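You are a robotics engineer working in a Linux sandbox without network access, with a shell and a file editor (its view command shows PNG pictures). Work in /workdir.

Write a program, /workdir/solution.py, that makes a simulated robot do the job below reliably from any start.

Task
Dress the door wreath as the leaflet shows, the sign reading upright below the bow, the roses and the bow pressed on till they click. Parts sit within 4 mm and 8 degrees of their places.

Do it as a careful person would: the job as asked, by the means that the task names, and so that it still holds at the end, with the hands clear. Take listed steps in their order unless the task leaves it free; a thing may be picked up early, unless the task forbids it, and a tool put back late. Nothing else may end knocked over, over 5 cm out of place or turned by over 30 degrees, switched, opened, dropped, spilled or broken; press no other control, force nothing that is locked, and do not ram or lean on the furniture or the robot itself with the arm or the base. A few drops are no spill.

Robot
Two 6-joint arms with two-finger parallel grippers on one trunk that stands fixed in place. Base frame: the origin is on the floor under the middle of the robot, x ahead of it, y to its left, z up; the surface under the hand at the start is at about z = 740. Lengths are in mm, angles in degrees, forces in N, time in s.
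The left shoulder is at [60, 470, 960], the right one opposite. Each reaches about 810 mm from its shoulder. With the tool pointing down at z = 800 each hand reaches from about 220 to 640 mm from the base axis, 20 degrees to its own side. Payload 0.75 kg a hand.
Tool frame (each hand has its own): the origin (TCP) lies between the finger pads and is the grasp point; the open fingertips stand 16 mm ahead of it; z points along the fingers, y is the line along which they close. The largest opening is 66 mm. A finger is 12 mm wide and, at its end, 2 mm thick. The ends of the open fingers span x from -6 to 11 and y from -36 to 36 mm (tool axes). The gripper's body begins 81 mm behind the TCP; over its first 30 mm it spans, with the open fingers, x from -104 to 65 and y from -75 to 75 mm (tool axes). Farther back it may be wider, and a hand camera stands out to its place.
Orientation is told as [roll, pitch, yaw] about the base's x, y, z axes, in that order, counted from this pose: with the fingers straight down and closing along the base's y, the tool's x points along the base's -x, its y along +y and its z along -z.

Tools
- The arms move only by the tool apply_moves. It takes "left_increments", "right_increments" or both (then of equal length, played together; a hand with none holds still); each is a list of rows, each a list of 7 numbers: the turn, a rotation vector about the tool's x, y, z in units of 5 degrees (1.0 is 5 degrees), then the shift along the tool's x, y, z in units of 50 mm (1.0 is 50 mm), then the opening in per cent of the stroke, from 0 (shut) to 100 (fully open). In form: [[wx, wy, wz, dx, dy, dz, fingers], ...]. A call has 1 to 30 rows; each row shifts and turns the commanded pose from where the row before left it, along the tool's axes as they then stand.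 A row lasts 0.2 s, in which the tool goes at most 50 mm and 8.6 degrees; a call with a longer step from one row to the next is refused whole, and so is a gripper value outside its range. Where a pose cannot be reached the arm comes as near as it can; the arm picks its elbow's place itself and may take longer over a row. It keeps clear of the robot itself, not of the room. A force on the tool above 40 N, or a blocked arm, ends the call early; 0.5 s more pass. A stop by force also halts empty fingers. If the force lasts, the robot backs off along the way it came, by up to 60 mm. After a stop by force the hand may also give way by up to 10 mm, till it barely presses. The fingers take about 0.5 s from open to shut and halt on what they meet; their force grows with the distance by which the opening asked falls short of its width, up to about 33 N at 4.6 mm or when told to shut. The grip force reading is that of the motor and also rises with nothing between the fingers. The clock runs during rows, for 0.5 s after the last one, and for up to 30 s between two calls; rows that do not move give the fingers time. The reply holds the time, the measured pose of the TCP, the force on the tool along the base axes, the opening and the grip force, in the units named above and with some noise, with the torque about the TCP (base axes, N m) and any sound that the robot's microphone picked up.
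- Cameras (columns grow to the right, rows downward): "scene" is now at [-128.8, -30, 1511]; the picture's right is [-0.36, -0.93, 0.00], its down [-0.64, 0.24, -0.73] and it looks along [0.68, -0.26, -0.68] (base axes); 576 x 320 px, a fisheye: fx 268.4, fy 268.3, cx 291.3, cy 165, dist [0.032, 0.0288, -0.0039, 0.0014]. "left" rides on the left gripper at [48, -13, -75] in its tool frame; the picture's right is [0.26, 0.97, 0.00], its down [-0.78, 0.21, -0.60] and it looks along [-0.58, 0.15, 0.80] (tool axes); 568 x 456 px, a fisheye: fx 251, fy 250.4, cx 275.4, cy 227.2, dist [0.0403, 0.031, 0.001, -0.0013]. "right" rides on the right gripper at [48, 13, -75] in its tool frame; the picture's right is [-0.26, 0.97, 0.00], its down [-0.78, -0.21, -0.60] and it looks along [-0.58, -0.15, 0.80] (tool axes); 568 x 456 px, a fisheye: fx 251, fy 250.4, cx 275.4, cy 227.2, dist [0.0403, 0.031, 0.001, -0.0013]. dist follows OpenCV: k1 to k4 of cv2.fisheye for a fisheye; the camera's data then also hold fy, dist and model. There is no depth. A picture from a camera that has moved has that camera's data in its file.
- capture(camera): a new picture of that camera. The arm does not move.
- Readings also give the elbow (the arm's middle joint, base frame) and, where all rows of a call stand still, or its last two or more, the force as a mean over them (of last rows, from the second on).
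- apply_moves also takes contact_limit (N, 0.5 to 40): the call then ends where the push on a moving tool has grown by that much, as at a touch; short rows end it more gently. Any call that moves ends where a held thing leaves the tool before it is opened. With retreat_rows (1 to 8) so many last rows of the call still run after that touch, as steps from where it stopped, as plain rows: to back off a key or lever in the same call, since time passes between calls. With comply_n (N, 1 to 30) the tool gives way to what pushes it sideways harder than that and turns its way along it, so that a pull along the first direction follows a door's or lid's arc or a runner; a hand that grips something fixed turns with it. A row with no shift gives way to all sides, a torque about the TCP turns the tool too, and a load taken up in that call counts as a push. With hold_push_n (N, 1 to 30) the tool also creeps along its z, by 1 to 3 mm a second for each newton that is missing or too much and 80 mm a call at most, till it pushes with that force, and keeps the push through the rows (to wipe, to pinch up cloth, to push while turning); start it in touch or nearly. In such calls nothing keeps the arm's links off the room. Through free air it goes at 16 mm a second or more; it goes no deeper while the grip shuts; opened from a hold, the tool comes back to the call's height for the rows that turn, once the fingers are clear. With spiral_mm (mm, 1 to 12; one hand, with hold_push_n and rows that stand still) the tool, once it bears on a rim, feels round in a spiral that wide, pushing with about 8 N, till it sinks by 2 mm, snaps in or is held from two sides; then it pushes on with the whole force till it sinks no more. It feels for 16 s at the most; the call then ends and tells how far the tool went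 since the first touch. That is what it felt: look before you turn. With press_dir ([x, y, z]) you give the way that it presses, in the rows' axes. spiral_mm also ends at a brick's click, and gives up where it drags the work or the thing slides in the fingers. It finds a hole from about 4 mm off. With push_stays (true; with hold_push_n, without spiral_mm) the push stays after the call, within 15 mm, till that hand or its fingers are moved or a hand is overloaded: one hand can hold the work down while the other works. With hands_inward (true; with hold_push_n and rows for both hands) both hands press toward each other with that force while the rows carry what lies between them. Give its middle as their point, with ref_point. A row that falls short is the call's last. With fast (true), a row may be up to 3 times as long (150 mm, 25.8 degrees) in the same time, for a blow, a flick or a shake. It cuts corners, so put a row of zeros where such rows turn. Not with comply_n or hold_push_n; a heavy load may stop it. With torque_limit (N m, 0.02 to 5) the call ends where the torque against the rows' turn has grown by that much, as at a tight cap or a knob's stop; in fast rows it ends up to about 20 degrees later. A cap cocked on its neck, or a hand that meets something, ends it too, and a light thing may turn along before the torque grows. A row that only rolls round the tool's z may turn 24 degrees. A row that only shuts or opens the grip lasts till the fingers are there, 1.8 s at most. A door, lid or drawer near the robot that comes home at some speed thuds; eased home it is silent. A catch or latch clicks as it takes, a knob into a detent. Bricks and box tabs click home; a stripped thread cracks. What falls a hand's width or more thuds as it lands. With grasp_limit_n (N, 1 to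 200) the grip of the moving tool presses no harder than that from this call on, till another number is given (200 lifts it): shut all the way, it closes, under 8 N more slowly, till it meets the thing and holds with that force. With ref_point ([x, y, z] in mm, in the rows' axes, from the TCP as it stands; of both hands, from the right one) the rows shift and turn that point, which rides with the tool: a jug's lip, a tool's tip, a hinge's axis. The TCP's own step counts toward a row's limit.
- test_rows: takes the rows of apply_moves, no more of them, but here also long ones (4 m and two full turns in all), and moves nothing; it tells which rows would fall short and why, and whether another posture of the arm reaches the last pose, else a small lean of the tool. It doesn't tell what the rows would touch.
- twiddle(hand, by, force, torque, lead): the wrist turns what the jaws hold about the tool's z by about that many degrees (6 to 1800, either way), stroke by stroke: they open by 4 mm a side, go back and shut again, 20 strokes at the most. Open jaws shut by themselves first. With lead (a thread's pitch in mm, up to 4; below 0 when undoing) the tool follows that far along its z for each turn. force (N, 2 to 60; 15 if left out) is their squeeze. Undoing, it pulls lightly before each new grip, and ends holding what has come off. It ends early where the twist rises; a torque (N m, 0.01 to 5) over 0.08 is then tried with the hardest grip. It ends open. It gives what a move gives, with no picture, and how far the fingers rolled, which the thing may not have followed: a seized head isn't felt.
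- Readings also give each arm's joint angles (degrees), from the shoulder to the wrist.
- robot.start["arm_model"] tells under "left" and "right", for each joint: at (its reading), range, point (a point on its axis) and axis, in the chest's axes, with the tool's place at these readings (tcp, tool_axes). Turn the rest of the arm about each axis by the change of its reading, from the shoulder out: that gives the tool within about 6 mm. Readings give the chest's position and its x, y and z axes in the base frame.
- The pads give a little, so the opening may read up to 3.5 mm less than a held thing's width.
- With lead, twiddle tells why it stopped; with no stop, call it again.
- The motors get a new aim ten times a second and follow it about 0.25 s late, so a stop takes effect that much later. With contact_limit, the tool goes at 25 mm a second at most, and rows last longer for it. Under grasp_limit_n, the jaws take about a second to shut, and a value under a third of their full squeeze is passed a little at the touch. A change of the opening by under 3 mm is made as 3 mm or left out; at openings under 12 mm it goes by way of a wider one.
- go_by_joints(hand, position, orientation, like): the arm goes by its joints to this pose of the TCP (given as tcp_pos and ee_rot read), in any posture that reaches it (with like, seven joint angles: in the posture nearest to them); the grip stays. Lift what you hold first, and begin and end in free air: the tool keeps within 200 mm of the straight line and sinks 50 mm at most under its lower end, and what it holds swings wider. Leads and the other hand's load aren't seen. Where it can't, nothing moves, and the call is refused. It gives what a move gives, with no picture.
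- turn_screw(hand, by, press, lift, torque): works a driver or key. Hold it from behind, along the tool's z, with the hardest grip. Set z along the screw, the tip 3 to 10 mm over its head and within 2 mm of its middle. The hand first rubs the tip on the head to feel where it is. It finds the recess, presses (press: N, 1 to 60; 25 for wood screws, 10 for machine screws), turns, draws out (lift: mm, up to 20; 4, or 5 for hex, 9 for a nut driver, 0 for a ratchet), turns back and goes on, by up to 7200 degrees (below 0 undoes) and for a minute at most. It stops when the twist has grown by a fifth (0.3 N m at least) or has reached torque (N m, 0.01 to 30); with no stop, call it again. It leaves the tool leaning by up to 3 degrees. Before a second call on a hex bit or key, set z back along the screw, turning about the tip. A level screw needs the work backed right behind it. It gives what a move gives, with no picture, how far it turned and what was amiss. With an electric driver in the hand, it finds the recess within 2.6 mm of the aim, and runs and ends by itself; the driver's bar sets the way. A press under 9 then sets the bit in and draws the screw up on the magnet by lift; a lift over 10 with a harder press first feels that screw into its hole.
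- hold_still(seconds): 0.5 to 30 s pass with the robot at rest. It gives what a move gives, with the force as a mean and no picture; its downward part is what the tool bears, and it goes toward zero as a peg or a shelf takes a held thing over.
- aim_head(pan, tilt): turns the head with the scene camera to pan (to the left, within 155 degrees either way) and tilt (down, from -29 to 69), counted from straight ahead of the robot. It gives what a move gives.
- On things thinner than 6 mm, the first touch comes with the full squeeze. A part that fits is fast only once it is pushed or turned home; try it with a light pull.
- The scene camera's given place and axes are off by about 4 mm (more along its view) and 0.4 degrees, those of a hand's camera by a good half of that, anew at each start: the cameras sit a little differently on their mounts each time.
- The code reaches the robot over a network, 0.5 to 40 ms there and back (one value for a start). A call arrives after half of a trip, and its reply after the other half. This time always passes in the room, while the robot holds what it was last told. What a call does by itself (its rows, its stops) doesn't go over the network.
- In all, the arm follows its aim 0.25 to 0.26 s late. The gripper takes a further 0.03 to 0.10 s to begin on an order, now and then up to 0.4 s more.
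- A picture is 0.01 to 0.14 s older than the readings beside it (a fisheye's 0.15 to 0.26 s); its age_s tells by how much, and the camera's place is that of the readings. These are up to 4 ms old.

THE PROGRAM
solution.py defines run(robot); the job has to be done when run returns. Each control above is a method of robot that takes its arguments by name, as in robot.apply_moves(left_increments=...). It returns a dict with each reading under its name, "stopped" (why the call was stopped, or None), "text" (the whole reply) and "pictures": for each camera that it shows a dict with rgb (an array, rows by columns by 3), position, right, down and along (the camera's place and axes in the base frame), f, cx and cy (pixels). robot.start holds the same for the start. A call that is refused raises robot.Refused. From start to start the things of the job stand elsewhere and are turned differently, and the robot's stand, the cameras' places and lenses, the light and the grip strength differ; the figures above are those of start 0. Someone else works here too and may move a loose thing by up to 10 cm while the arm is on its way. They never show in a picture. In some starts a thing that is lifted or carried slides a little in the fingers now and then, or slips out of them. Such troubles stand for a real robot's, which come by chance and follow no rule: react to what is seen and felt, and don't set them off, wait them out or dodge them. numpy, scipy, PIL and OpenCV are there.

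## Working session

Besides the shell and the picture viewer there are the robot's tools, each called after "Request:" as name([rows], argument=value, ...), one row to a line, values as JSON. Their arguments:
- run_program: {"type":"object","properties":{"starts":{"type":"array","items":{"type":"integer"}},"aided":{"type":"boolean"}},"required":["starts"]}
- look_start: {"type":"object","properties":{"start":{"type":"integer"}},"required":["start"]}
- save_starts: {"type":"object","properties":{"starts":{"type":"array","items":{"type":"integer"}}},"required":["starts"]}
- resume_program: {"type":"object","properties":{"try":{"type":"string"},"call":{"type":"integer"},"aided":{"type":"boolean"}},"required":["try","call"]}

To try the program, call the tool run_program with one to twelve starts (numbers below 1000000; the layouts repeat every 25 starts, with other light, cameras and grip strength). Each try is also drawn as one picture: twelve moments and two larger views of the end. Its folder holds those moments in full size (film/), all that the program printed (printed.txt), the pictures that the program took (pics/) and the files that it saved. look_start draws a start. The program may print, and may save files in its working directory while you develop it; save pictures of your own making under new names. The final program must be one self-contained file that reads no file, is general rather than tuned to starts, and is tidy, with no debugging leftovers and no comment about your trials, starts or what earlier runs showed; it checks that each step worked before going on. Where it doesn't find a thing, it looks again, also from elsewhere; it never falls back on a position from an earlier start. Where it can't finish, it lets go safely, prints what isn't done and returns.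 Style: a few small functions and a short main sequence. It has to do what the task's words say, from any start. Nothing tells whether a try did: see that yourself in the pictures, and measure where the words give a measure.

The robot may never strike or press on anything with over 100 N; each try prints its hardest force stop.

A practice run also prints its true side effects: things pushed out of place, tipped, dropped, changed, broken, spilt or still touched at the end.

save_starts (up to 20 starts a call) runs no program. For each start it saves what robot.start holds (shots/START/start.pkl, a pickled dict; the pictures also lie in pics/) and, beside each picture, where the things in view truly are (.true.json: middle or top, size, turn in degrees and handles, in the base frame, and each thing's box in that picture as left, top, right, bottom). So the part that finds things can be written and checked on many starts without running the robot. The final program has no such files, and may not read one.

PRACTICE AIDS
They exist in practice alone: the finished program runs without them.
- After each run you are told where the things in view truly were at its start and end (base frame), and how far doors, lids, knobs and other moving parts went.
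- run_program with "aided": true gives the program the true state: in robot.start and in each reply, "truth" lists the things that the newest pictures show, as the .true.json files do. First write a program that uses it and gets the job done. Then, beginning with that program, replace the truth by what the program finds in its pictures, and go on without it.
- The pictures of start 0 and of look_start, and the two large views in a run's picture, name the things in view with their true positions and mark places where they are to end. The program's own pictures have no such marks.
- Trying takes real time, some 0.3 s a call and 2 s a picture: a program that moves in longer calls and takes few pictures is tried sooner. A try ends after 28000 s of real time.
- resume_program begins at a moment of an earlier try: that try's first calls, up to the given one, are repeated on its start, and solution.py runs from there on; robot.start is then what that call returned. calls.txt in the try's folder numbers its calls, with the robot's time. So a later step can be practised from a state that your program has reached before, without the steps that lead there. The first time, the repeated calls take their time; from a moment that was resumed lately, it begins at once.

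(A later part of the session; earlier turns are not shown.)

```bash
cd /workdir; wc -l dev/src/*; cat dev/src/a_base.py dev/src/b_view.py
```

```text
  284 dev/src/a_base.py
  172 dev/src/b_view.py
   83 dev/src/c_fit.py
  141 dev/src/d_kinds.py
  114 dev/src/e_ring.py
  107 dev/src/f_find.py
  126 dev/src/g_plan.py
  184 dev/src/h_bench.py
  292 dev/src/i_moves.py
  141 dev/src/j_main.py
   67 dev/src/x_log.py
 1711 total
"""Dress the door wreath: find each part with the hand cameras and set it on its peg, in the leaflet's order."""
from contextlib import suppress
from copy import copy
from dataclasses import dataclass, replace
from itertools import chain, product

import cv2
import numpy as np
from scipy.optimize import least_squares
from scipy.spatial.transform import Rotation

TABLE, BOARD, DISC, PEG_TOP, SAFE = 740.0, 749.0, 775.0, 796.0, 895.0
UP = np.array([0.0, 0.0, 1.0])


class Trouble(Exception):
    """A step that did not work out."""


# ---------------------------------------------------------------- geometry
# Poses are 4x4 matrices in mm; most of these helpers also take stacks of them.

def turn(axis, degrees):
    """Pose that turns about the x, y or z axis."""
    c, s = np.cos(np.radians(degrees)), np.sin(np.radians(degrees))
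    i, j = {"x": (1, 2), "y": (2, 0), "z": (0, 1)}[axis]
    pose = np.zeros(np.shape(c) + (4, 4)) + np.eye(4)
    pose[..., i, i], pose[..., i, j], pose[..., j, i], pose[..., j, j] = c, -s, s, c
    return pose


def shift(vector, rotvec=None):
    """Pose from a position and an optional rotation vector in degrees."""
    pose = np.zeros(np.shape(vector)[:-1] + (4, 4)) + np.eye(4)
    pose[..., :3, 3] = vector
    if rotvec is not None:
        pose[:3, :3] = cv2.Rodrigues(np.radians(np.asarray(rotvec, float)))[0]
    return pose


def lifted(pose, height):
    return shift(height * UP) @ pose


def apply(pose, points):
    offset = pose[..., None, :3, 3] if pose.ndim > 2 and np.ndim(points) > 1 else pose[..., :3, 3]
    return np.asarray(points, float) @ np.swapaxes(pose[..., :3, :3], -1, -2) + offset


def inverse(pose):
    return np.linalg.inv(pose)


def rotvec(pose):
    return Rotation.from_matrix(pose[:3, :3]).as_rotvec(degrees=True)


def norm(vector):
    return np.sqrt(np.einsum("...i,...i", vector, vector))


def ramp(value, low, high):
    return np.clip((value - low) / (high - low), 0, 1)


def arccos(value):
    return np.degrees(np.arccos(np.clip(value, -1, 1)))


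def wrap(degrees, period=360):
    return (degrees + period / 2) % period - period / 2


def bearing(vector):
    return np.degrees(np.arctan2(vector[..., 1], vector[..., 0]))


def heading(degrees):
    return turn("z", degrees)[..., :3, 0]


def leaning(position, azimuth, tilt):
    """Tool pose with the fingers leaning from straight down toward an azimuth."""
    return shift(position) @ turn("z", azimuth) @ turn("y", 180 - tilt)


def lathe(profile, sides=24):
    """Points of a solid of revolution given as (radius, height) pairs."""
    return np.concatenate([radius * heading(np.arange(sides) * 360 / sides) + height * UP for radius, height in profile])


def box(xs, ys, zs):
    return np.array([(x, y, z) for x in xs for y in ys for z in zs], float)


# -------------------------------------------------------------------- arms

UPPER_ARM, KINK = np.hypot(60, 300), np.degrees(np.arctan2(60, 300))
LOW = np.array([-170, -100, 24, -170, 12, -172])
HIGH = np.array([170, 68, 170, 170, 122, 172])
SLACK = np.array([0.09, 0.82, 0.3, 0.05, 0.05, 0.05])  # degrees by which friction holds a joint back
DROOP = np.array([0.0, -0.7, 0.1, 0.0, -0.2, 0.0])  # degrees by which a joint is led against gravity
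STIFFNESS = np.array([1, 4.5, 3.8, np.inf, 1.5, np.inf])  # N m per degree


class Arm:
    """One arm: kinematics with calibrated errors, and moves that make up for joint friction."""

    def __init__(self, robot, name):
        self.robot, self.name = robot, name
        self.side = 1 if name == "right" else -1
        self.shoulder = np.array([60.0, -470.0 * self.side, 960.0])
        self.errors, self.base = np.zeros(15), np.eye(4)
        self.way, self.opening, self.clicked = np.zeros(6), 100.0, False
        self.load, self.origin, self.glances = None, None, []  # the kind of part held, where it lay, the latest views of it
        self.grasped, self.held = None, None  # its pose in the tool's frame: when it was taken, and as it is seen now
        self.read(robot.start)
        self.sent = self.forward(self.joints)
        self.mount = inverse(self.sent) @ camera_pose(robot.start["pictures"][name])

    def forward(self, q):
        pose = shift(self.shoulder) @ turn("z", self.side * q[0]) @ turn("y", q[1]) @ shift([60, 0, 300])
        pose = pose @ turn("y", q[2]) @ shift([0, 0, 300]) @ turn("z", self.side * q[3])
        return pose @ turn("y", q[4]) @ turn("z", self.side * q[5]) @ shift([0, 0, 200])

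    def backward(self, pose):
        """Joint angles of a pose; the elbow comes out straight where it is too far away."""
        wrist = pose[..., :3, 3] - 200 * pose[..., :3, 2] - self.shoulder
        span, azimuth = np.minimum(norm(wrist), UPPER_ARM + 300), bearing(wrist)
        elbow = arccos((span ** 2 - UPPER_ARM ** 2 - 300 ** 2) / (600 * UPPER_ARM)) + KINK
        lift = arccos((span ** 2 + UPPER_ARM ** 2 - 300 ** 2) / (2 * span * UPPER_ARM))
        lean = arccos(wrist[..., 2] / norm(wrist)) - lift - KINK
        hand = turn("y", -lean - elbow) @ turn("z", -azimuth) @ pose
        roll, pitch, spin = bearing(hand[..., 2]), arccos(hand[..., 2, 2]), bearing(hand[..., 2, :2] * [-1, 1])
        return np.stack([self.side * azimuth, lean, elbow, self.side * roll, pitch, self.side * spin], -1)

    def offsets(self, q, errors):
        """True minus read joint angles: encoder offsets and sag under gravity."""
        upper, fore, hand = (np.sin(np.radians(q[..., links].sum(-1) + kink))
                             for links, kink in (([1], KINK), ([1, 2], 0), ([1, 2, 4], 0)))
        sag = np.stack([upper + 0.6 * fore - 1.3, fore - 1, hand], -1) * errors[12:]
        return errors[:6] + sag @ np.eye(6)[[1, 2, 4]]

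    def tool(self, q=None, errors=None):
        """True tool pose at read joint angles."""
        q, errors = self.joints if q is None else q, self.errors if errors is None else errors
        return self.base @ self.forward(q + self.offsets(q, errors))

    def eye(self, q, errors):
        """True pose of the hand camera at read joint angles."""
        return self.tool(q, errors) @ shift(errors[6:9]) @ self.mount @ shift([0, 0, 0], errors[9:12])

    def solve(self, pose):
        """Joint readings at which the tool truly has this pose."""
        q = self.backward(inverse(self.base) @ pose)
        return q - self.offsets(q, self.errors)

    def margin(self, pose):
        """Degrees left to the nearest joint limit, or as good as that to the trunk; below zero the pose is out of reach."""
        q, (x, y, _) = self.solve(pose), np.moveaxis(apply(pose, (0, 0, -200)), -1, 0)
        return np.minimum(np.minimum(q - LOW, HIGH - q).min(-1), (x - 180 - 55 * ramp(abs(y), 250, 130)) / 4)

    def read(self, reply):
        roll, pitch, yaw = reply[self.name + "_ee_rot"]
        pose = shift(reply[self.name + "_tcp_pos"]) @ turn("z", yaw) @ turn("y", pitch) @ turn("x", roll) @ turn("y", 180)
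        self.joints, self.width = self.backward(pose), reply[self.name + "_gripper_width"]
        self.clicked |= "snap" in reply["text"]

    def send(self, commands, pace=40.0, rest=0, **options):
        """Play commanded joint angles at no more than pace mm a row, then some rows at rest."""
        rows = []
        for command in commands:
            last = self.backward(self.sent)
            poses = [self.forward(q) for q in np.linspace(last, command, 5)]
            steps = [inverse(a) @ b for a, b in zip(poses, poses[1:])]
            length = 4 * max(max(norm(step[:3, 3]) / (pace if rows else 45), norm(rotvec(step)) / 7.5) for step in steps)
            for q in np.linspace(last, command, int(length) + 2)[1:]:
                step, self.sent = inverse(self.sent) @ self.forward(q), self.forward(q)
                rows.append([*(rotvec(step) / 5).tolist(), *(step[:3, 3] / 50).tolist(), self.opening])
        rows += [[0, 0, 0, 0, 0, 0, self.opening]] * rest
        for first in range(0, len(rows), 30):
            try:
                reply = self.robot.apply_moves(**{self.name + "_increments": rows[first:first + 30]}, **options)
            except self.robot.Refused as refusal:
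                reply = {**self.robot.hold_still(seconds=0.5), "stopped": str(refusal)}
            self.read(reply)
            if reply["stopped"] or "out of reach" in reply["text"]:
                self.sent, self.way = self.forward(self.joints + DROOP), np.zeros(6)
                raise Trouble(f"the {self.name} arm stopped short: {reply['stopped'] or 'out of reach'}")

    def follow(self, path, pace=40.0, free=True):
        """Go through joint angles, leading each joint by its friction."""
        path, commands = [self.joints, *path], []
        for here, there in zip(path, path[1:]):
            self.way = np.where(abs(there - here) > 0.04, np.sign(there - here), self.way)
            commands += [q + DROOP + SLACK * self.way for q in ([there] if commands else [here, there])]
        self.send(commands, pace)
        if free:
            self.sent = self.forward(commands[-1] + 0.8 * (self.joints - path[-1]))

    def line(self, pose, pace=15.0, free=True):
        """Go to a pose on a straight line; free tells that nothing is touched on the way."""
        start = self.tool()
        step = inverse(start) @ pose
        count = int(max(norm(step[:3, 3]) / 15, norm(rotvec(step)) / 5)) + 1
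        shares = np.arange(1, count + 1) / count
        self.follow([self.solve(start @ shift(step[:3, 3] * f, rotvec(step) * f)) for f in shares], pace, free)

    def settle(self, pose, point, within=0.8, height=2.0):
        """Correct until a point of the tool is where the pose puts it, within so much on the level and in height."""
        for count in range(8):
            miss = apply(self.tool(), point) - apply(pose, point)
            TRACE("settle", count, miss, only=norm(miss) > 5)
            if norm(miss / [within, within, height]) < 1:
                break
            if miss[2] > max(4.5, 13 - 3 * count):
                self.halt("something is in the way")
            self.follow([self.solve(pose)], 5)

    def halt(self, reason):
        """Stop leading the joints and give up the step."""
        self.way = np.zeros(6)
        self.send([self.joints + DROOP])
        raise Trouble(f"the {self.name} arm stopped short: {reason}")

    def press(self, pose, force):
        """Lead the joints beyond a pose by what it takes to push straight down with a force."""
        q = self.solve(pose)
        levers = np.array([self.forward(q + step)[2, 3] - self.forward(q)[2, 3] for step in np.eye(6) * np.degrees(1e-3)])
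        self.send([q + DROOP + SLACK * self.way - force * levers / STIFFNESS], rest=1)

    def seek(self):
        """Sink with a light push; on a peg's tip, feel round till the hole is found."""
        with suppress(Trouble):
            self.send([], rest=3, hold_push_n=5, spiral_mm=4, press_dir=(-self.tool()[2, :3]).tolist())
        self.sent, self.way = self.forward(self.joints + DROOP), np.zeros(6)

    def holds(self):
        return self.load is not None and self.width > self.load.width / 2

    def raised(self, pose, height=SAFE):
        """The pose at a height that clears the table, drawn in where the arm is too short for it."""
        pose = lifted(pose, max(0, height - pose[2, 3]))
        inward = heading(bearing(self.shoulder - pose[:3, 3]))
        while self.solve(pose)[2] < LOW[2] + 1:
            pose = shift(inward * 3) @ pose
        return pose

    def travel(self, pose):
        """Go to a pose by way of the free air above the table."""
        if self.tool()[2, 3] < SAFE - 10:
            self.line(self.raised(self.tool()), 25)
        path = np.linspace(self.joints, self.solve(self.raised(pose)), 9)[1:]
        self.follow([self.solve(self.raised(self.tool(q), SAFE - 10)) for q in path])
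        if pose[2, 3] < SAFE:
            self.line(pose, 25)

    def home(self):
        azimuth = -12 * self.side
        pose = leaning(self.shoulder + 380 * heading(azimuth) + 20 * UP, azimuth, 0)
        if norm(self.tool()[:3, 3] - pose[:3, 3]) > 20:
            self.travel(pose)

    def fingers(self, width, **options):
        self.opening = float(np.clip(width / 0.66, 0, 100))
        self.send([], rest=1, **options)
        self.send([], rest=2, **options)

    def look(self):
        """A picture from the hand's camera; it also tells how a load now lies in the fingers."""
        self.send([], rest=1)
        picture = self.robot.capture(camera=self.name)["pictures"][self.name]
        view = View(picture, self)
        if self.load:
            if not self.holds():
                raise Trouble(f"the {self.load.name} has slipped out of the fingers")
            glance = View(picture, self, tips=4)
            glance.pose = inverse(glance.tool) @ glance.pose
            self.glances = self.glances[-2:] + [glance]
            self.held = in_hand(self.glances, self.load, self.grasped)
            view.hide(view.tool @ self.held, self.load.solids, 4)
        return view


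# ---------------------------------------------------------------- pictures

CELL = 3  # mm that a cell of an overhead image spans
FINGER = [[(x, y, z) for x, z, thick in corners for y in (0, thick)] for corners in (
    [(11, 16, 2.5), (-1, 16, 2.5), (24, -44, 20), (-11, -63, 24), (24, -63, 24)],
    [(24, -44, 20), (34, -54, 23), (34, -64, 23), (30, -81, 26), (-14, -81, 26), (-11, -63, 24)])]


def finger_solids(width, steps=7):
    """The fingers at an opening, as convex point sets in the tool frame."""
    blend = np.linspace(0, 1, steps)[:, None, None, None]
    solids = [(np.array(part) + [0, width / 2, 0]) * [1, side, 1] for part in FINGER for side in (-1, 1)]
    return [np.unique((solid[:, None] * blend + solid[None] * (1 - blend)).reshape(-1, 3), axis=0) for solid in solids]


def camera_pose(picture):
    pose = shift(picture["position"])
    pose[:3, :3] = Rotation.from_matrix(np.transpose([picture["right"], picture["down"], picture["along"]])).as_matrix()
    return pose


def blur(image, sigma):
    return cv2.GaussianBlur(image.astype(np.float32), (0, 0), sigma)


def sample(image, pixels):
    return cv2.remap(image, np.array(pixels, np.float32, ndmin=3), None, cv2.INTER_LINEAR)


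class View:
    """A picture with its lens, the place that it was taken from, and the pixels that nothing hides."""

    def __init__(self, picture, arm=None, tips=16):
        self.focus, self.centre = np.array([picture["f"], picture["fy"]]), np.array([picture["cx"], picture["cy"]])
        self.dist, self.pose = picture["dist"], camera_pose(picture)
        self.colour, self.layers = blur(picture["rgb"] / 255, 0.6), {}
        rows, columns = np.indices(self.colour.shape[:2])
        self.clear = (np.hypot(columns - self.centre[0], rows - self.centre[1]) < 1.12 * self.focus[0]).astype(np.float32)
        self.clear[:3], self.clear[-3:], self.clear[:, :3], self.clear[:, -3:] = 0, 0, 0, 0
        if arm:
            self.joints = arm.backward(self.pose @ inverse(arm.mount))
            self.tool, self.pose = arm.tool(self.joints), arm.eye(self.joints, arm.errors)
            self.hide(self.tool, [solid[solid[:, 2] <= tips + 0.1] for solid in finger_solids(arm.width)], 6)

    def layer(self, feature):
        """The image that a feature function makes of the picture."""
        if feature not in self.layers:
            self.layers[feature] = feature(self.colour).astype(np.float32)
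        return self.layers[feature]

    def hide(self, pose, solids, margin):
        """Leave the pixels of convex solids out of what is measured."""
        for solid in solids:
            hull = cv2.convexHull(np.clip(self.project(apply(pose, solid)), -2000, 2000).astype(np.int32))
            cv2.fillConvexPoly(self.clear, hull, 0)
            cv2.polylines(self.clear, [hull], True, 0, 2 * margin)

    def lens(self, local):
        """Pixels of points in the camera's frame."""
        radius = np.maximum(norm(local[..., :2]), 1e-9)
        angle = np.arctan2(radius, local[..., 2])
        bent = angle * np.polyval([*self.dist[::-1], 1], angle ** 2)
        return self.centre + self.focus * local[..., :2] * (bent / radius)[..., None]

    def project(self, points):
        return self.lens(apply(inverse(self.pose), points))


def redness(colour):
    red, green, blue = cv2.split(colour)
    return ramp((red - np.maximum(green, blue)) / (red + 0.03), 0.4, 0.6)


def greenness(colour):
    red, green, blue = cv2.split(colour)
    return ramp((green - np.maximum(red, blue)) / (green + 0.06), 0.04, 0.14)


def goldness(colour):
    """Golden, or glaring as satin does."""
    red, green, blue = cv2.split(colour)
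    return np.maximum(ramp((green - blue) / (green + 0.03), 0.3, 0.55) * (red > green), ramp(green, 0.75, 0.88))


def warmth(colour):
    red, green, blue = cv2.split(colour)
    return ramp((red - blue) / (red + 0.03), 0.1, 0.25) * (green > blue)


def greyness(colour):
    return 1 - ramp((colour.max(2) - colour.min(2)) / (colour.max(2) + 0.03), 0.1, 0.45)


def whiteness(colour):
    return colour.min(2) ** 2


def ink(colour):
    """Crimson, as the sign's lettering is."""
    red, green, blue = cv2.split(colour)
    return ramp((red - 2 * green + blue) / (red + 0.03), 0.05, 0.25)


def novelty(colour):
    """How much each pixel stands out from the smooth board or table around it."""
    root = np.sqrt(colour)
    return ramp(norm(root - cv2.medianBlur((root * 255).astype(np.uint8), 17) / 255), 0.02, 0.07)


def brass(colour):
    """Standing out and not green, as the hanging loop is."""
    return novelty(colour) * (1 - greenness(colour))


def wiry(colour):
    """On a thin line, the more so on a yellow one."""
    def ridge(image, kind):
        return cv2.morphologyEx(image, kind, cv2.getStructuringElement(cv2.MORPH_ELLIPSE, (9, 9)))

    red, green, blue = cv2.split(colour)
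    line = np.maximum(*(norm(ridge(np.sqrt(colour), kind)) for kind in (cv2.MORPH_TOPHAT, cv2.MORPH_BLACKHAT)))
    yellow = ridge((np.minimum(red, green) - blue) / (green + 0.05), cv2.MORPH_TOPHAT)
    return (ramp(line, 0.02, 0.12) + ramp(yellow, 0.03, 0.15)) / 2 * (1 - greenness(colour))


def petals(colour):
    """Grey and finely figured, as the white roses are."""
    figured = cv2.morphologyEx(novelty(colour).astype(np.float32), cv2.MORPH_CLOSE, np.ones((7, 7)))
    return figured * (0.4 + 0.6 * greyness(colour)) * (1 - redness(colour))


def ribbon(colour):
    """Golden and finely figured, as the bow is."""
    return (0.7 * goldness(colour) + 0.3 * warmth(colour)) * (0.3 + 0.7 * novelty(colour))


def grid(centre, half, step=CELL):
    """Places on the level of the centre."""
    x, y = np.meshgrid(*(np.arange(-h, h + step / 2, step) for h in np.broadcast_to(half, 2)), indexing="ij")
    return np.dstack([x, y, 0 * x]) + centre


def overhead(views, places, *features):
    """Each feature's mean at the places over the views that show them; near views count more."""
    total, weights = np.zeros((len(features),) + places.shape[:2]), 0.05
    for view in views:
        pixels = view.project(places)
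        weight = sample(view.clear, pixels) * np.minimum((350 / norm(places - view.pose[:3, 3])) ** 3, 1)
        total, weights = total + [weight * sample(view.layer(feature), pixels) for feature in features], weights + weight
    return total / weights


def mean_over(image, kernel):
    return cv2.filter2D(image, -1, kernel / kernel.sum(), borderType=cv2.BORDER_CONSTANT)


def around(image, outer, inner=0):
    """Mean of an overhead image over a disc or a ring around each cell."""
    radius = norm(grid([0, 0, 0], outer // CELL * CELL))
    return mean_over(image, (radius <= outer) & (radius >= inner))


def oblong(image, half, yaw):
    """Mean of an overhead image over a turned rectangle around each cell."""
    places = apply(turn("z", -yaw), grid([0, 0, 0], norm(half) // CELL * CELL))
    return mean_over(image, (abs(places[..., :2]) <= half).all(2))


def peak(places, score):
    return places.reshape(-1, 3)[score.argmax()], score.max()
```

```bash
cd /workdir; cat dev/src/c_fit.py dev/src/d_kinds.py
```

```text
# ----------------------------------------------------------- outline fitting

ROUGH = 0.03


def outline(project, solids, spacing=3.0):
    """Points on the outline of a union of convex solids, their outward normals in the picture, and their solids."""
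    hulls = []
    for solid, pixels in zip(solids, np.split(project(np.concatenate(solids)), np.cumsum([len(s) for s in solids]))):
        order = cv2.convexHull(pixels.astype(np.float32), returnPoints=False)[:, 0]
        order = np.append(order, order[0])
        sides = np.diff(pixels[order], axis=0)
        lengths = norm(sides) + 1e-9
        along, outward = np.append(0, np.cumsum(lengths)), sides[:, ::-1] * [1, -1] / lengths[:, None]
        stops = np.arange(0, along[-1], spacing)
        side = np.searchsorted(along, stops, "right") - 1
        share = ((stops - along[side]) / lengths[side])[:, None]
        hulls.append((solid[order[side]] * (1 - share) + solid[order[side + 1]] * share, outward[side],
                      pixels[order[side]] + sides[side] * share, outward, (pixels[order[:-1]] * outward).sum(1)))
    points, normals, pixels = (np.concatenate([hull[k] for hull in hulls]) for k in range(3))
    free = np.all([((pixels + 1.5 * normals) @ outward.T - levels).max(1) > 0.5 for *_, outward, levels in hulls], 0)
    return points[free], normals[free], np.repeat(range(len(hulls)), [len(hull[0]) for hull in hulls])[free]


def edges(view, features, pixels, normals, reach):
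    """How far along each normal the thing seems to end, and how sure that is.

    Its edge is a change of colour with calm beyond it, or one at which the thing's feature falls."""
    steps = np.arange(-reach - 3, reach + 8)
    lines = pixels[:, None] + normals[:, None] * steps[:, None]
    colour = sample(view.layer(np.sqrt), lines)
    inside = sum(sample(view.layer(feature), lines) * (features == feature)[:, None] for feature in set(features))
    change, at = norm(colour[:, 2:] - colour[:, :-2]), np.arange(2 * reach + 1) + 2
    before, peak, after = (change[:, at + k] for k in (-1, 0, 1))
    beyond = np.mean([change[:, at + k] for k in (3, 4, 5, 6)], 0)
    fall = ramp(inside[:, at - 1] - inside[:, at + 3], -0.15, 0.35)
    sure = (peak >= before) * (peak > after) * (peak / (peak + 0.04 + 3 * beyond) + peak / (peak + 0.04) * fall) / 2 * ramp(fall, -0.1, 0.2)
    best = np.arange(len(pixels)), np.argmax(sure * np.exp(-0.5 * (steps[at + 1] / reach) ** 2), 1)
    between = 0.5 * (before - after)[best] / np.minimum((before - 2 * peak + after)[best], -1e-6)
    return best[1] - reach + np.clip(between, -0.5, 0.5), sure[best]


def fit(views, solids, feature, place, sigma, reaches, start=None):
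    """Parameters that lay the solids' outline on the edges in the views, and how well it then lies.

    place(parameters, view) is the pose of the solids in the camera's frame; sigma is each parameter's spread.
    The outline of a thick solid is only roughly known, so it counts less, the more so from close by."""
    sigma, rough = np.array(sigma, float), ROUGH * np.array([np.ptp(solid, axis=0).min() for solid in solids])
    x, features = 0 * sigma if start is None else start, np.broadcast_to(feature, len(solids))
    for reach in reaches:
        rows = [np.zeros((0, len(x) + len(views) + 3))]
        for view, bias in zip(views, 0.3 * np.eye(len(views))):
            pose = place(x, view)
            points, normals, owners = outline(lambda p: view.lens(apply(pose, p)), solids)
            pixels, *moved = view.lens(apply(np.array([pose] + [place(x + step, view) for step in np.diag(sigma) / 100]), points))
            slopes = 100 * ((moved - pixels) * normals).sum(2).T
            doubt = 3 * rough[owners] ** 2 * (view.focus[0] / norm(apply(pose, points))) ** 3
            found = np.c_[slopes, np.tile(bias, (len(pixels), 1)), np.transpose(edges(view, features[owners], pixels, normals, reach)), doubt]
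            rows.append(found[sample(view.clear, pixels)[0] > 0.9])
        rows = np.concatenate(rows)
        slope, (miss, sure, doubt) = rows[:, :-3], rows[:, -3:].T
        pull, left = np.r_[-x / sigma, np.zeros(len(views))], miss
        for scale in (1, 0.5, 0.3, 0.3):
            trust = sure ** 2 / (0.5 + doubt / 2) / (1 + left ** 2 / ((scale * reach) ** 2 + doubt / 8))
            step = np.linalg.solve(slope.T @ (slope * trust[:, None]) + np.eye(len(pull)), slope.T @ (trust * miss) + pull)
            left = miss - slope @ step
        x = x + step[:len(x)] * sigma
    return x, np.sum(sure * np.exp(-left ** 2 / (6 + doubt / 8))) / (len(left) + 15)


def refine(views, solids, feature, pose, sigma, reaches=(8, 5, 3, 3), frame=None):
    """The pose, shifted along and turned about the axes of a frame, that fits the views best, and how well."""
    frame = shift(pose[:3, 3]) if frame is None else frame
    eyes, local = {view: inverse(view.pose) @ frame for view in views}, inverse(frame) @ pose
    x, score = fit(views, solids, feature, lambda x, view: eyes[view] @ shift(x[:3], x[3:]) @ local, sigma, reaches)
    return frame @ shift(x[:3], x[3:]) @ local, score


def best(tries):
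    """The try with the highest score, which is its last item."""
    return max(tries, key=lambda found: found[-1])


# ------------------------------------------------------------------- parts
# A part's frame lies at the foot of its hole, with x toward the top of the wreath.

PEGS = 100 * heading(45 * np.arange(8))
PEG_NAMES = ("top", "top left", "left", "bottom left", "bottom", "bottom right", "right", "top right")


def peg_solids():
    return [lathe([(3.2, 0), (3.2, 10)], 12), lathe([(2.1, 10), (2.1, 17), (1.1, 20)], 12), lathe([(9.2, 0), (9.2, -1.2)])]


def rose_solids(wide, high):
    bloom = lathe([(9.3, 10), (18.3, 13.9), (23.5, 21.8), (26.2, 32), (25.4, 39), (14.9, 42.2)])
    return [bloom * [wide, wide, high], lathe([(6.5, 0), (6.5, 10)], 12)]


def rosette_solids():
    half = np.array([(7, 3, 2.4), (14, 9, 4.5), (22, 12.4, 6.3), (30, 12.3, 6.8), (38, 8.3, 5.6), (44.7, 0, 3.4)])
    return [apply(turn("z", 72 * k - 90), np.r_[half, half * [1, -1, 1]]) for k in range(5)] + [lathe([(8, 0), (8, 10)], 16)]


def bow_solids():
    angle = np.arange(12) * np.pi / 6
    out, up = np.sin(angle / 2), np.sin(angle)
    half = [np.concatenate([apply(turn("z", swing), np.c_[length * out, side * (5 + 3.5 * out), 18.3 + height * up])
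                            for side in (-1, 1)]) for swing, length, height in ((73, 40.4, 7), (102.2, 34.6, 8.1))]
    half.append(np.array([(-5, 0, 18.6), (-4, 7, 18.6), (-37, 25, 9.7), (-44, 10, 10.3)]))
    return half + [solid * [1, -1, 1] for solid in half] + [lathe([(4, 17), (6.5, 22), (4, 28)], 8), lathe([(6.5, 0), (6.5, 14)], 12)]


def loop_solids():
    return [lathe([(7.8, 0), (7.8, 10.4)], 16), box((6, 26), (-3.6, 3.6), (0, 3)), lathe([(23.6, 0.2), (23.6, 2.2)], 32) + [47, 0, 0]]


def wire_score(lines):
    """How clearly a circle of wire shows in the third worst of its eight sectors."""
    places, sectors = grid([0, 0, 0], 39), []
    for angle in range(0, 360, 45):
        inner, wire, outer = (mean_over(lines, (abs(wrap(bearing(places) - angle)) <= 22.5) & (abs(norm(places) - radius) <= half))
                              for radius, half in ((10, 5), (22.5, 3), (34, 4)))
        sectors.append(wire - np.maximum(inner, outer))
    return 2 * np.sort(sectors, 0)[2]


def plate_score(figured, grey, crimson):
    plate = figured + grey
    shape = np.max([oblong(plate, (21, 114), yaw) - oblong(plate, (39, 132), yaw) for yaw in range(0, 180, 6)], 0)
    return 2 * shape * ramp(around(crimson, 21), 0, 0.12)


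def rests(*tilts):
    """Ways to lie: for each tilt, given as (degrees, toward, step of yaw, period of yaw), a stack of all its yaws."""
    return [turn("z", np.arange(0, period, step) + toward) @ turn("y", tilt) @ turn("z", -toward) for tilt, toward, step, period in tilts]


@dataclass(eq=False)
class Kind:
    """What the parts of one sort have in common."""
    name: str
    solids: list  # its shape, as convex point sets
    feature: callable  # what tells it from its background
    bulk: list  # (x, y, radius, top) of upright cylinders that hold it
    grip: float  # height at which the finger tips hold it
    width: float  # its width there
    seats: tuple = ()  # the pegs that each part goes on
    middle: tuple = (0, 0, 0)  # the point at which it is spotted
    radius: float = 0  # about how far it reaches from there
    clues: tuple = ()  # features whose overhead images go into score
    score: callable = None
    rests: tuple = ()  # orientations in which it may lie
    period: int = 360  # degrees after which it looks the same
    spins: tuple = tuple(range(0, 360, 6))  # directions in which the hand may lean over it
    play: int = 0  # degrees by which closing fingers may straighten it
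    depth: float = 0  # how far behind the finger tips the pads bear on it
    clicks: bool = False

    @property
    def pinch(self):
        return self.grip + self.depth


ROSETTE = Kind("leaf rosette", rosette_solids(), greenness, [(0, 0, 42, 6), (0, 0, 8, 10)], grip=5.5, width=15,
               seats=((5,), (7,), (3,), (1,)), middle=(0, 0, 5), radius=42, clues=(greenness,),
               score=lambda green: around(green, 36), period=72,
               rests=rests((0, 0, 12, 72), (28, 0, 24, 360), (28, 36, 24, 360)))
SIGN = Kind("sign", [box((-20, 20), (-112, 112), (0.8, 4.5))], greyness, [(0, y, 23, 5) for y in range(-96, 97, 32)],
            grip=-3, width=39, seats=((2, 6),), middle=(0, 0, 4), radius=110, clues=(novelty, greyness, ink),
            score=plate_score, rests=rests((0, 0, 6, 180)), spins=(90, 270))
LOOP = Kind("hanging loop", loop_solids(), brass, [(0, 0, 8, 10), (47, 0, 25, 3)], grip=4.5, width=15,
            seats=((0,),), middle=(47, 0, 2), radius=30, clues=(wiry,), score=wire_score,
            rests=rests((0, 0, 15, 360), *((28, toward, 20, 360) for toward in (0, 90, 180, 270))),
            spins=tuple(6 * round(22.5 * flat / 6) for flat in range(16)))
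RED = Kind("red rose", rose_solids(1, 1), redness, [(0, 0, 27, 43)], grip=19, width=51,
           seats=((1,), (3,), (7,), (5,)), middle=(0, 0, 25), radius=27, clues=(redness,), score=lambda red: around(red, 21),
           rests=rests((0, 0, 1, 1), (56, 0, 30, 360), (180, 0, 1, 1)), period=6, depth=13, clicks=True)
WHITE = Kind("white rose", rose_solids(0.87, 0.965), petals, [(0, 0, 24, 41)], grip=18, width=44,
             seats=((2,), (4,), (6,)), middle=(0, 0, 24), radius=24, clues=(petals,),
             score=lambda grey: around(grey, 19) - 0.5 * around(grey, 42, 32), rests=RED.rests, period=6, depth=13, clicks=True)
BOW = Kind("bow", bow_solids(), goldness, [(-4, 0, 43, 27)], grip=19.5, width=14,
           seats=((0,),), middle=(-6, 0, 16), radius=42, clues=(ribbon,), score=lambda gold: 1.5 * around(gold, 27),
           rests=rests((0, 0, 20, 360), (42, 0, 15, 360), (30, 105, 20, 360), (30, -105, 20, 360)),
           spins=(90, 270), play=30, clicks=True)
PEG = Kind("peg", peg_solids(), whiteness, [], grip=12.5, width=4.5)
VINE = Kind("vine", [], None, [], grip=-17, width=46, spins=(90, 270))
LEAF = Kind("leaf", [], None, [], grip=1, width=24, spins=(0, 180))
WIRE = Kind("wire", [], None, [], grip=-4, width=5, spins=(90, 270))
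LOBES = {replace(BOW, solids=[apply(inverse(frame), solid) for solid in BOW.solids], middle=apply(inverse(frame), BOW.middle),
                 bulk=[(0, 0, 43, -58)], grip=-5, depth=5, width=15, play=0): frame  # the bow as held by a lobe, and that lobe's frame
         for frame in (shift([0, 29 * side, 18.3]) @ turn("x", -90 * side) @ turn("z", 90) for side in (-1, 1))}
LEAFLET_ORDER = (ROSETTE, SIGN, LOOP, RED, WHITE, BOW)


def seat_on_ring(kind, pegs):
    return shift(PEGS[list(pegs)].mean(0) + 11.5 * kind.clicks * UP)


def handles(kind, pose, pinned):
    """(kind, pose) of the places by which a part on its peg can be turned."""
    if kind is ROSETTE:
        return [(LEAF, pose @ turn("z", angle - 90) @ shift([30, 0, 0])) for angle in range(0, 360, 72)]
    if kind is LOOP and pinned:
        return [(WIRE, pose @ shift([47, 0, -1]) @ turn("z", angle) @ shift([22.5, 0, 0])) for angle in (-90, -75, -60, 60, 75, 90)]
    return [(kind, pose)]


def middle_of(kind, pose):
    return apply(pose, kind.middle)


def cylinders(parts):
    """(x, y, radius, top) of upright cylinders that hold these (kind, pose)."""
    rows = [[*apply(pose, (x, y, top / 2))[:2], radius, apply(pose, lathe([(0, 0), (0, top), (radius, top / 2)]) + [x, y, 0])[:, 2].max()]
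            for kind, pose in parts for x, y, radius, top in kind.bulk]
    return np.reshape(rows, (-1, 4))


def gaps(places, obstacles):
    """Level distance from each place to the nearest cylinder."""
    return (norm(places[..., None, :2] - obstacles[:, :2]) - obstacles[:, 2]).min(-1, initial=np.inf)
```

```bash
cd /workdir; cat dev/src/e_ring.py dev/src/f_find.py
```

```text
# -------------------------------------------------------------------- ring

ERROR_SIGMA = [1.5, 1, 1, 3, 2, 3, 2, 2, 2, 0.3, 0.3, 0.3, 0.3, 0.3, 0.3]
LEAVES = (69, 112, 135, 168, 192, 223, 237, 258, 292)  # bearings from the top peg at which the vine's rim has a leaf
GAPS = (2, 124, 159, 178, 203, 215, 245, 249, 272, 283, 302, 313, 325, 347, 357)  # and at which it has none


def ring_centre(views, near, half):
    """Middle of the best ring of leaves on the table, and how much of it shows."""
    places = grid([*near[:2], 770], half)
    green, = overhead(views, places, greenness)
    score = around(green, 122, 78) - 0.5 * around(green, 55)
    return peak(places + (DISC - 770) * UP, score)


def spot_pegs(view, near):
    """Bearings and pixels of the white peg discs, found without trusting the camera's pose."""
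    centre = ring_centre([view], near, 190)[0] + UP
    places = grid(centre, 150, 1.5)
    white, clear = (sample(image, view.project(places)) for image in (view.colour.min(2), view.clear))
    spots = (blur(white, 3) - blur(white, 9)) * (blur(clear, 4) > 0.97) * (abs(norm(places - centre) - 100) < 18)
    peaks = places[(spots == cv2.dilate(spots, np.ones((21, 21)))) & (spots > 0.45 * spots.max())]
    angles = bearing(peaks - centre)
    regular = abs(wrap(angles - peg_phase(angles), 45)) < 9
    return angles[regular], view.project(peaks[regular])


def peg_phase(angles):
    return np.degrees(np.angle(np.exp(8j * np.radians(angles)).sum())) / 8


def top_first(views, ring):
    """The bare ring's pose with x toward its top peg, where its uneven leaves clearly tell which that is.

    The pegs look alike, but each takes only its own kind of part."""
    turns = ring @ turn("z", 45 * np.arange(8))
    green, = overhead(views, apply(turns, 118 * heading(LEAVES + GAPS) - 3 * UP), greenness)
    scores = green[:, :len(LEAVES)].mean(1) - green[:, len(LEAVES):].mean(1)
    TRACE("top", scores.round(2).tolist())
    return turns[scores.argmax()] if scores.max() - np.sort(scores)[-2] > 0.2 else ring


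def calibrate(arm, views, near):
    """The arm's errors and the bare ring's pose that agree best with the views, and each view's agreement."""
    spots = [spot_pegs(view, near) for view in views]
    yaw = peg_phase(np.concatenate([angles for angles, _ in spots]))
    sigma, solids = np.r_[6, 6, 10, ERROR_SIGMA], [solid + peg for peg in PEGS for solid in peg_solids()]

    def ring(x):
        return shift(near + [x[0], x[1], 0]) @ turn("z", yaw + x[2])

    def place(x, view):
        return inverse(arm.eye(view.joints, x[3:])) @ ring(x)

    def cost(x):
        misses = [view.lens(apply(place(x, view), PEGS[np.rint((angles - yaw) / 45).astype(int) % 8] + UP)) - pixels
                  for view, (angles, pixels) in zip(views, spots)]
        return np.r_[np.concatenate(misses).ravel() / 2, x / sigma]

    x = least_squares(cost, least_squares(cost, 0 * sigma, loss="soft_l1").x, loss="cauchy").x
    x, _ = fit(views, solids, whiteness, place, sigma, (4, 3, 2, 2), x)
    return x[3:], ring(x), [fit([view], solids, whiteness, lambda _, v: place(x, v), [1], [2])[1] for view in views]


def viewpoint(arm, target, azimuth, tilt, distance, sight=(-0.33, 0.1, 0.94), lowest=855):
    """A reachable tool pose from which the hand camera sees a target along a line of sight, or None."""
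    pose = leaning([0, 0, 0], azimuth, tilt)
    ray = pose[:3, :3] @ (np.array(sight) * [1, -arm.side, 1])
    poses = shift(target - np.outer(distance + np.arange(0, 250, 10), ray) - pose[:3, :3] @ arm.mount[:3, 3]) @ pose
    return next(iter(poses[(poses[:, 2, 3] >= lowest) & (arm.margin(poses) > 0)]), None)


def ring_views(arm, centre):
    """Pictures of the ring from postures that differ enough to tell the joints' errors apart."""
    views, toward = [], bearing(centre - arm.shoulder)
    for swing, tilt, spin, aside, distance in [(0, 10, 0, 0, 300), (-45, 20, -10, -40, 220), (-35, 35, 25, 30, 180),
                                               (0, 35, -30, 0, 170), (35, 35, -20, -30, 180), (45, 20, 10, 40, 220),
                                               (25, 5, 20, 0, 200), (-25, 5, -20, 0, 200), (0, 25, 0, 0, 150)]:
        for short in range(0, 200, 30):
            target = centre + aside * heading(toward + 90) - short * heading(toward)
            pose = viewpoint(arm, target, toward + swing, tilt, distance)
            if pose is not None and arm.margin(pose @ turn("z", spin)) > 0:
                arm.travel(pose @ turn("z", spin))
                views.append(arm.look())
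                break
    return views


def views_of(arm, targets, distance, **sight):
    """A picture of each (target, swing, tilt); the hand swings less, or stays short of it, where it must."""
    views = []
    for target, swing, tilt in targets:
        toward = bearing(target - arm.shoulder)
        poses = (viewpoint(arm, target - short * heading(toward), toward + swing * share, tilt + 12 * (1 - share), distance, **sight)
                 for short in range(0, 200, 25) for share in (1, 0.6))
        pose = next((pose for pose in poses if pose is not None), None)
        if pose is not None:
            arm.travel(pose)
            views.append(arm.look())
    if not views:
        raise Trouble(f"the {arm.name} hand cannot look there")
    return views


def survey_views(arm, middle):
    """Pictures of the arm's half of the table, taken past the finger tips."""
    stops = [(-140, 420, 5), (110, 400, 15), (110, 220, 15), (-140, 230, 5), (-120, 30, 10), (80, 30, 20)]
    return views_of(arm, [(middle + [x, -arm.side * y, 0], 0, tilt) for x, y, tilt in stops], 290, sight=(-0.12, 0, 1))


def close_views(arm, target, distance=150):
    return views_of(arm, [(target, swing, tilt) for swing, tilt in ((-40, 20), (40, 20), (0, 5))], distance)


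# ----------------------------------------------------------- finding the parts

BOARD_HALF = np.array([180, 400])
SURE, LIKELY, FAINT = 0.42, 0.3, 0.25  # scores of a fit or a sighting


def tilt_of(pose):
    return arccos(pose[..., 2, 2])


def yaw_of(pose):
    return bearing(pose[..., :2, 0] + pose[..., 1::-1, 1] * [1, -1])


def levelled(pose, point=(0, 0, 0)):
    """The pose set upright about one of its points."""
    return shift(apply(pose, point)) @ turn("z", yaw_of(pose)) @ shift(-np.array(point))


def find_board(views, near):
    places = grid([*near[:2], BOARD], (330, 560))
    wood, = overhead(views, places, warmth)
    yaw, middle, _ = best((yaw, *peak(places, oblong(wood, BOARD_HALF, yaw) - 0.6 * oblong(wood, BOARD_HALF + 30, yaw)))
                          for yaw in range(-15, 16, 3))
    top = box(*np.outer(BOARD_HALF, (-1, 1)), (0,))
    return refine(views, [top], warmth, shift(middle) @ turn("z", yaw), [6, 6, 0.01, 0.01, 0.01, 2], (10, 6, 4))[0]


def floor(board, points):
    return np.where((abs(apply(inverse(board), points)[..., :2]) < BOARD_HALF).all(-1), BOARD, TABLE)


def fitted(kind, views, pose, reaches=(6, 4, 3, 3), spread=6):
    """The pose of a part, refined from a guess, and how well it fits."""
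    lean = 1 if kind.clicks and tilt_of(pose) < 10 else 5
    return refine(views, kind.solids, kind.feature, pose, [spread] * 3 + [lean, lean, 1.6 * spread], reaches,
                  shift(middle_of(kind, pose)))


def squeezed(kind, held, grasp):
    """A part's pose in the tool's frame once the pads have closed on it: midway between them and square to them."""
    pinch, along = apply(held, kind.pinch * UP), held[:3, :3] @ np.cross(UP, grasp[:3, 1])
    square = along * [1, 0, 1]
    return shift(pinch * [1, 0, 1], np.degrees(np.cross(along, square / norm(square)))) @ shift(-pinch) @ held


def in_hand(glances, kind, grasped):
    """The pose of a held part in the tool's frame. All glances come from one side, so it stays close to the grasp."""
    sigma = np.array([1.1, 0.7, 1.1, *((0.7, 2, 0.7) if kind is SIGN else (3, 0.8, 3))]) / np.sqrt(len(glances))
    pose, score = refine(glances, kind.solids, kind.feature, grasped, sigma, frame=shift(apply(grasped, kind.pinch * UP)))
    TRACE("in_hand", kind.name, round(score, 2), (pose - grasped)[:3, 3], rotvec(pose @ inverse(grasped)), draw=(glances[-1:], kind, pose))
    return pose


def right_way_up(views, sign):
    """The sign's pose with the bulk of its lettering, the small letters, in its lower half."""
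    writing, = overhead(views, apply(sign, grid([0, 0, 4.5], (14, 70), 1)), ink)
    return sign if writing[:10].mean() > writing[-10:].mean() else sign @ turn("z", 180)


def unlikeliness(kind, pose, board):
    """What counts against a pose: that it is tipped, and that it is sunk into the table or floats above it."""
    points = apply(pose, np.concatenate(kind.solids))
    return 0.03 * (tilt_of(pose) > 25) + 0.15 * ramp(abs((points[:, 2] - floor(board, points)).min()), 8, 23)


def search(kind, views, middle):
    """Fits of a part in all the ways in which it may lie around a point."""
    for attitudes in kind.rests:
        rough = [fitted(kind, views, pose, (12, 8, 4)) for pose in shift(middle) @ attitudes @ shift(-np.array(kind.middle))]
        for (pose, _), nudge in product(sorted(rough, key=lambda found: -found[1])[:3], 7 * np.r_[np.eye(3), -np.eye(3), [[0, 0, 0]]]):
            yield fitted(kind, views, shift(nudge) @ pose, (8, 5, 3, 3))


def recognise(kind, views, near, board):
    """The pose of the part of this kind near a place, and how well it fits the close views."""
    levels = [grid(near + rise * UP, 2 * kind.radius + 30) for rise in (-9, -3, 3, 9, 17, 25)]
    middle, clue = best(peak(places, kind.score(*overhead(views, places, *kind.clues)) - ramp(norm(places - near), 20, 120))
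                        for places in levels)
    tries = []
    for nudge in (0, *(14 * heading(np.array([180, 270, 90, 0])) + 8 * UP)):
        tries += search(kind, views, middle + nudge)
        pose, score = max(tries, key=lambda found: found[1] - unlikeliness(kind, found[0], board))
        if score > SURE:
            break
    if kind.clicks and tilt_of(pose) < (15 if kind is BOW else 30):
        pose, score = fitted(kind, views, levelled(pose, kind.middle))
    return right_way_up(views, pose) if kind is SIGN else pose, min(score - unlikeliness(kind, pose, board), clue)


def spot(views, region, weight, missing, known):
    """(kind, rough pose, score) of what looks like the missing parts; the places of other parts count less."""
    sightings, known = [], list(known)
    for kind in filter(missing.get, (RED, ROSETTE, LOOP, SIGN, BOW, WHITE)):
        places = region + (kind.middle[2] - 2 + 10 * (kind is SIGN)) * UP
        score = weight(kind, places) * kind.score(*overhead(views, places, *kind.clues))
        for other, pose in known:
            taken = gaps(places, cylinders([(other, pose)])) < 15
            score = np.where(taken, 0 if other is kind else np.minimum(score, FAINT + 0.05 * score), score)
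        for count in range(missing[kind] + 2):
            place, value = peak(places, score)
            score = score * (norm(places - place) > 1.5 * kind.radius)
            sightings.append((kind, shift(place - kind.middle), value if count < missing[kind] else min(value, SURE)))
        known += [(kind, pose) for other, pose, value in sightings if other is kind and value > SURE]
    return [sighting for sighting in sightings if sighting[2] > FAINT]
```

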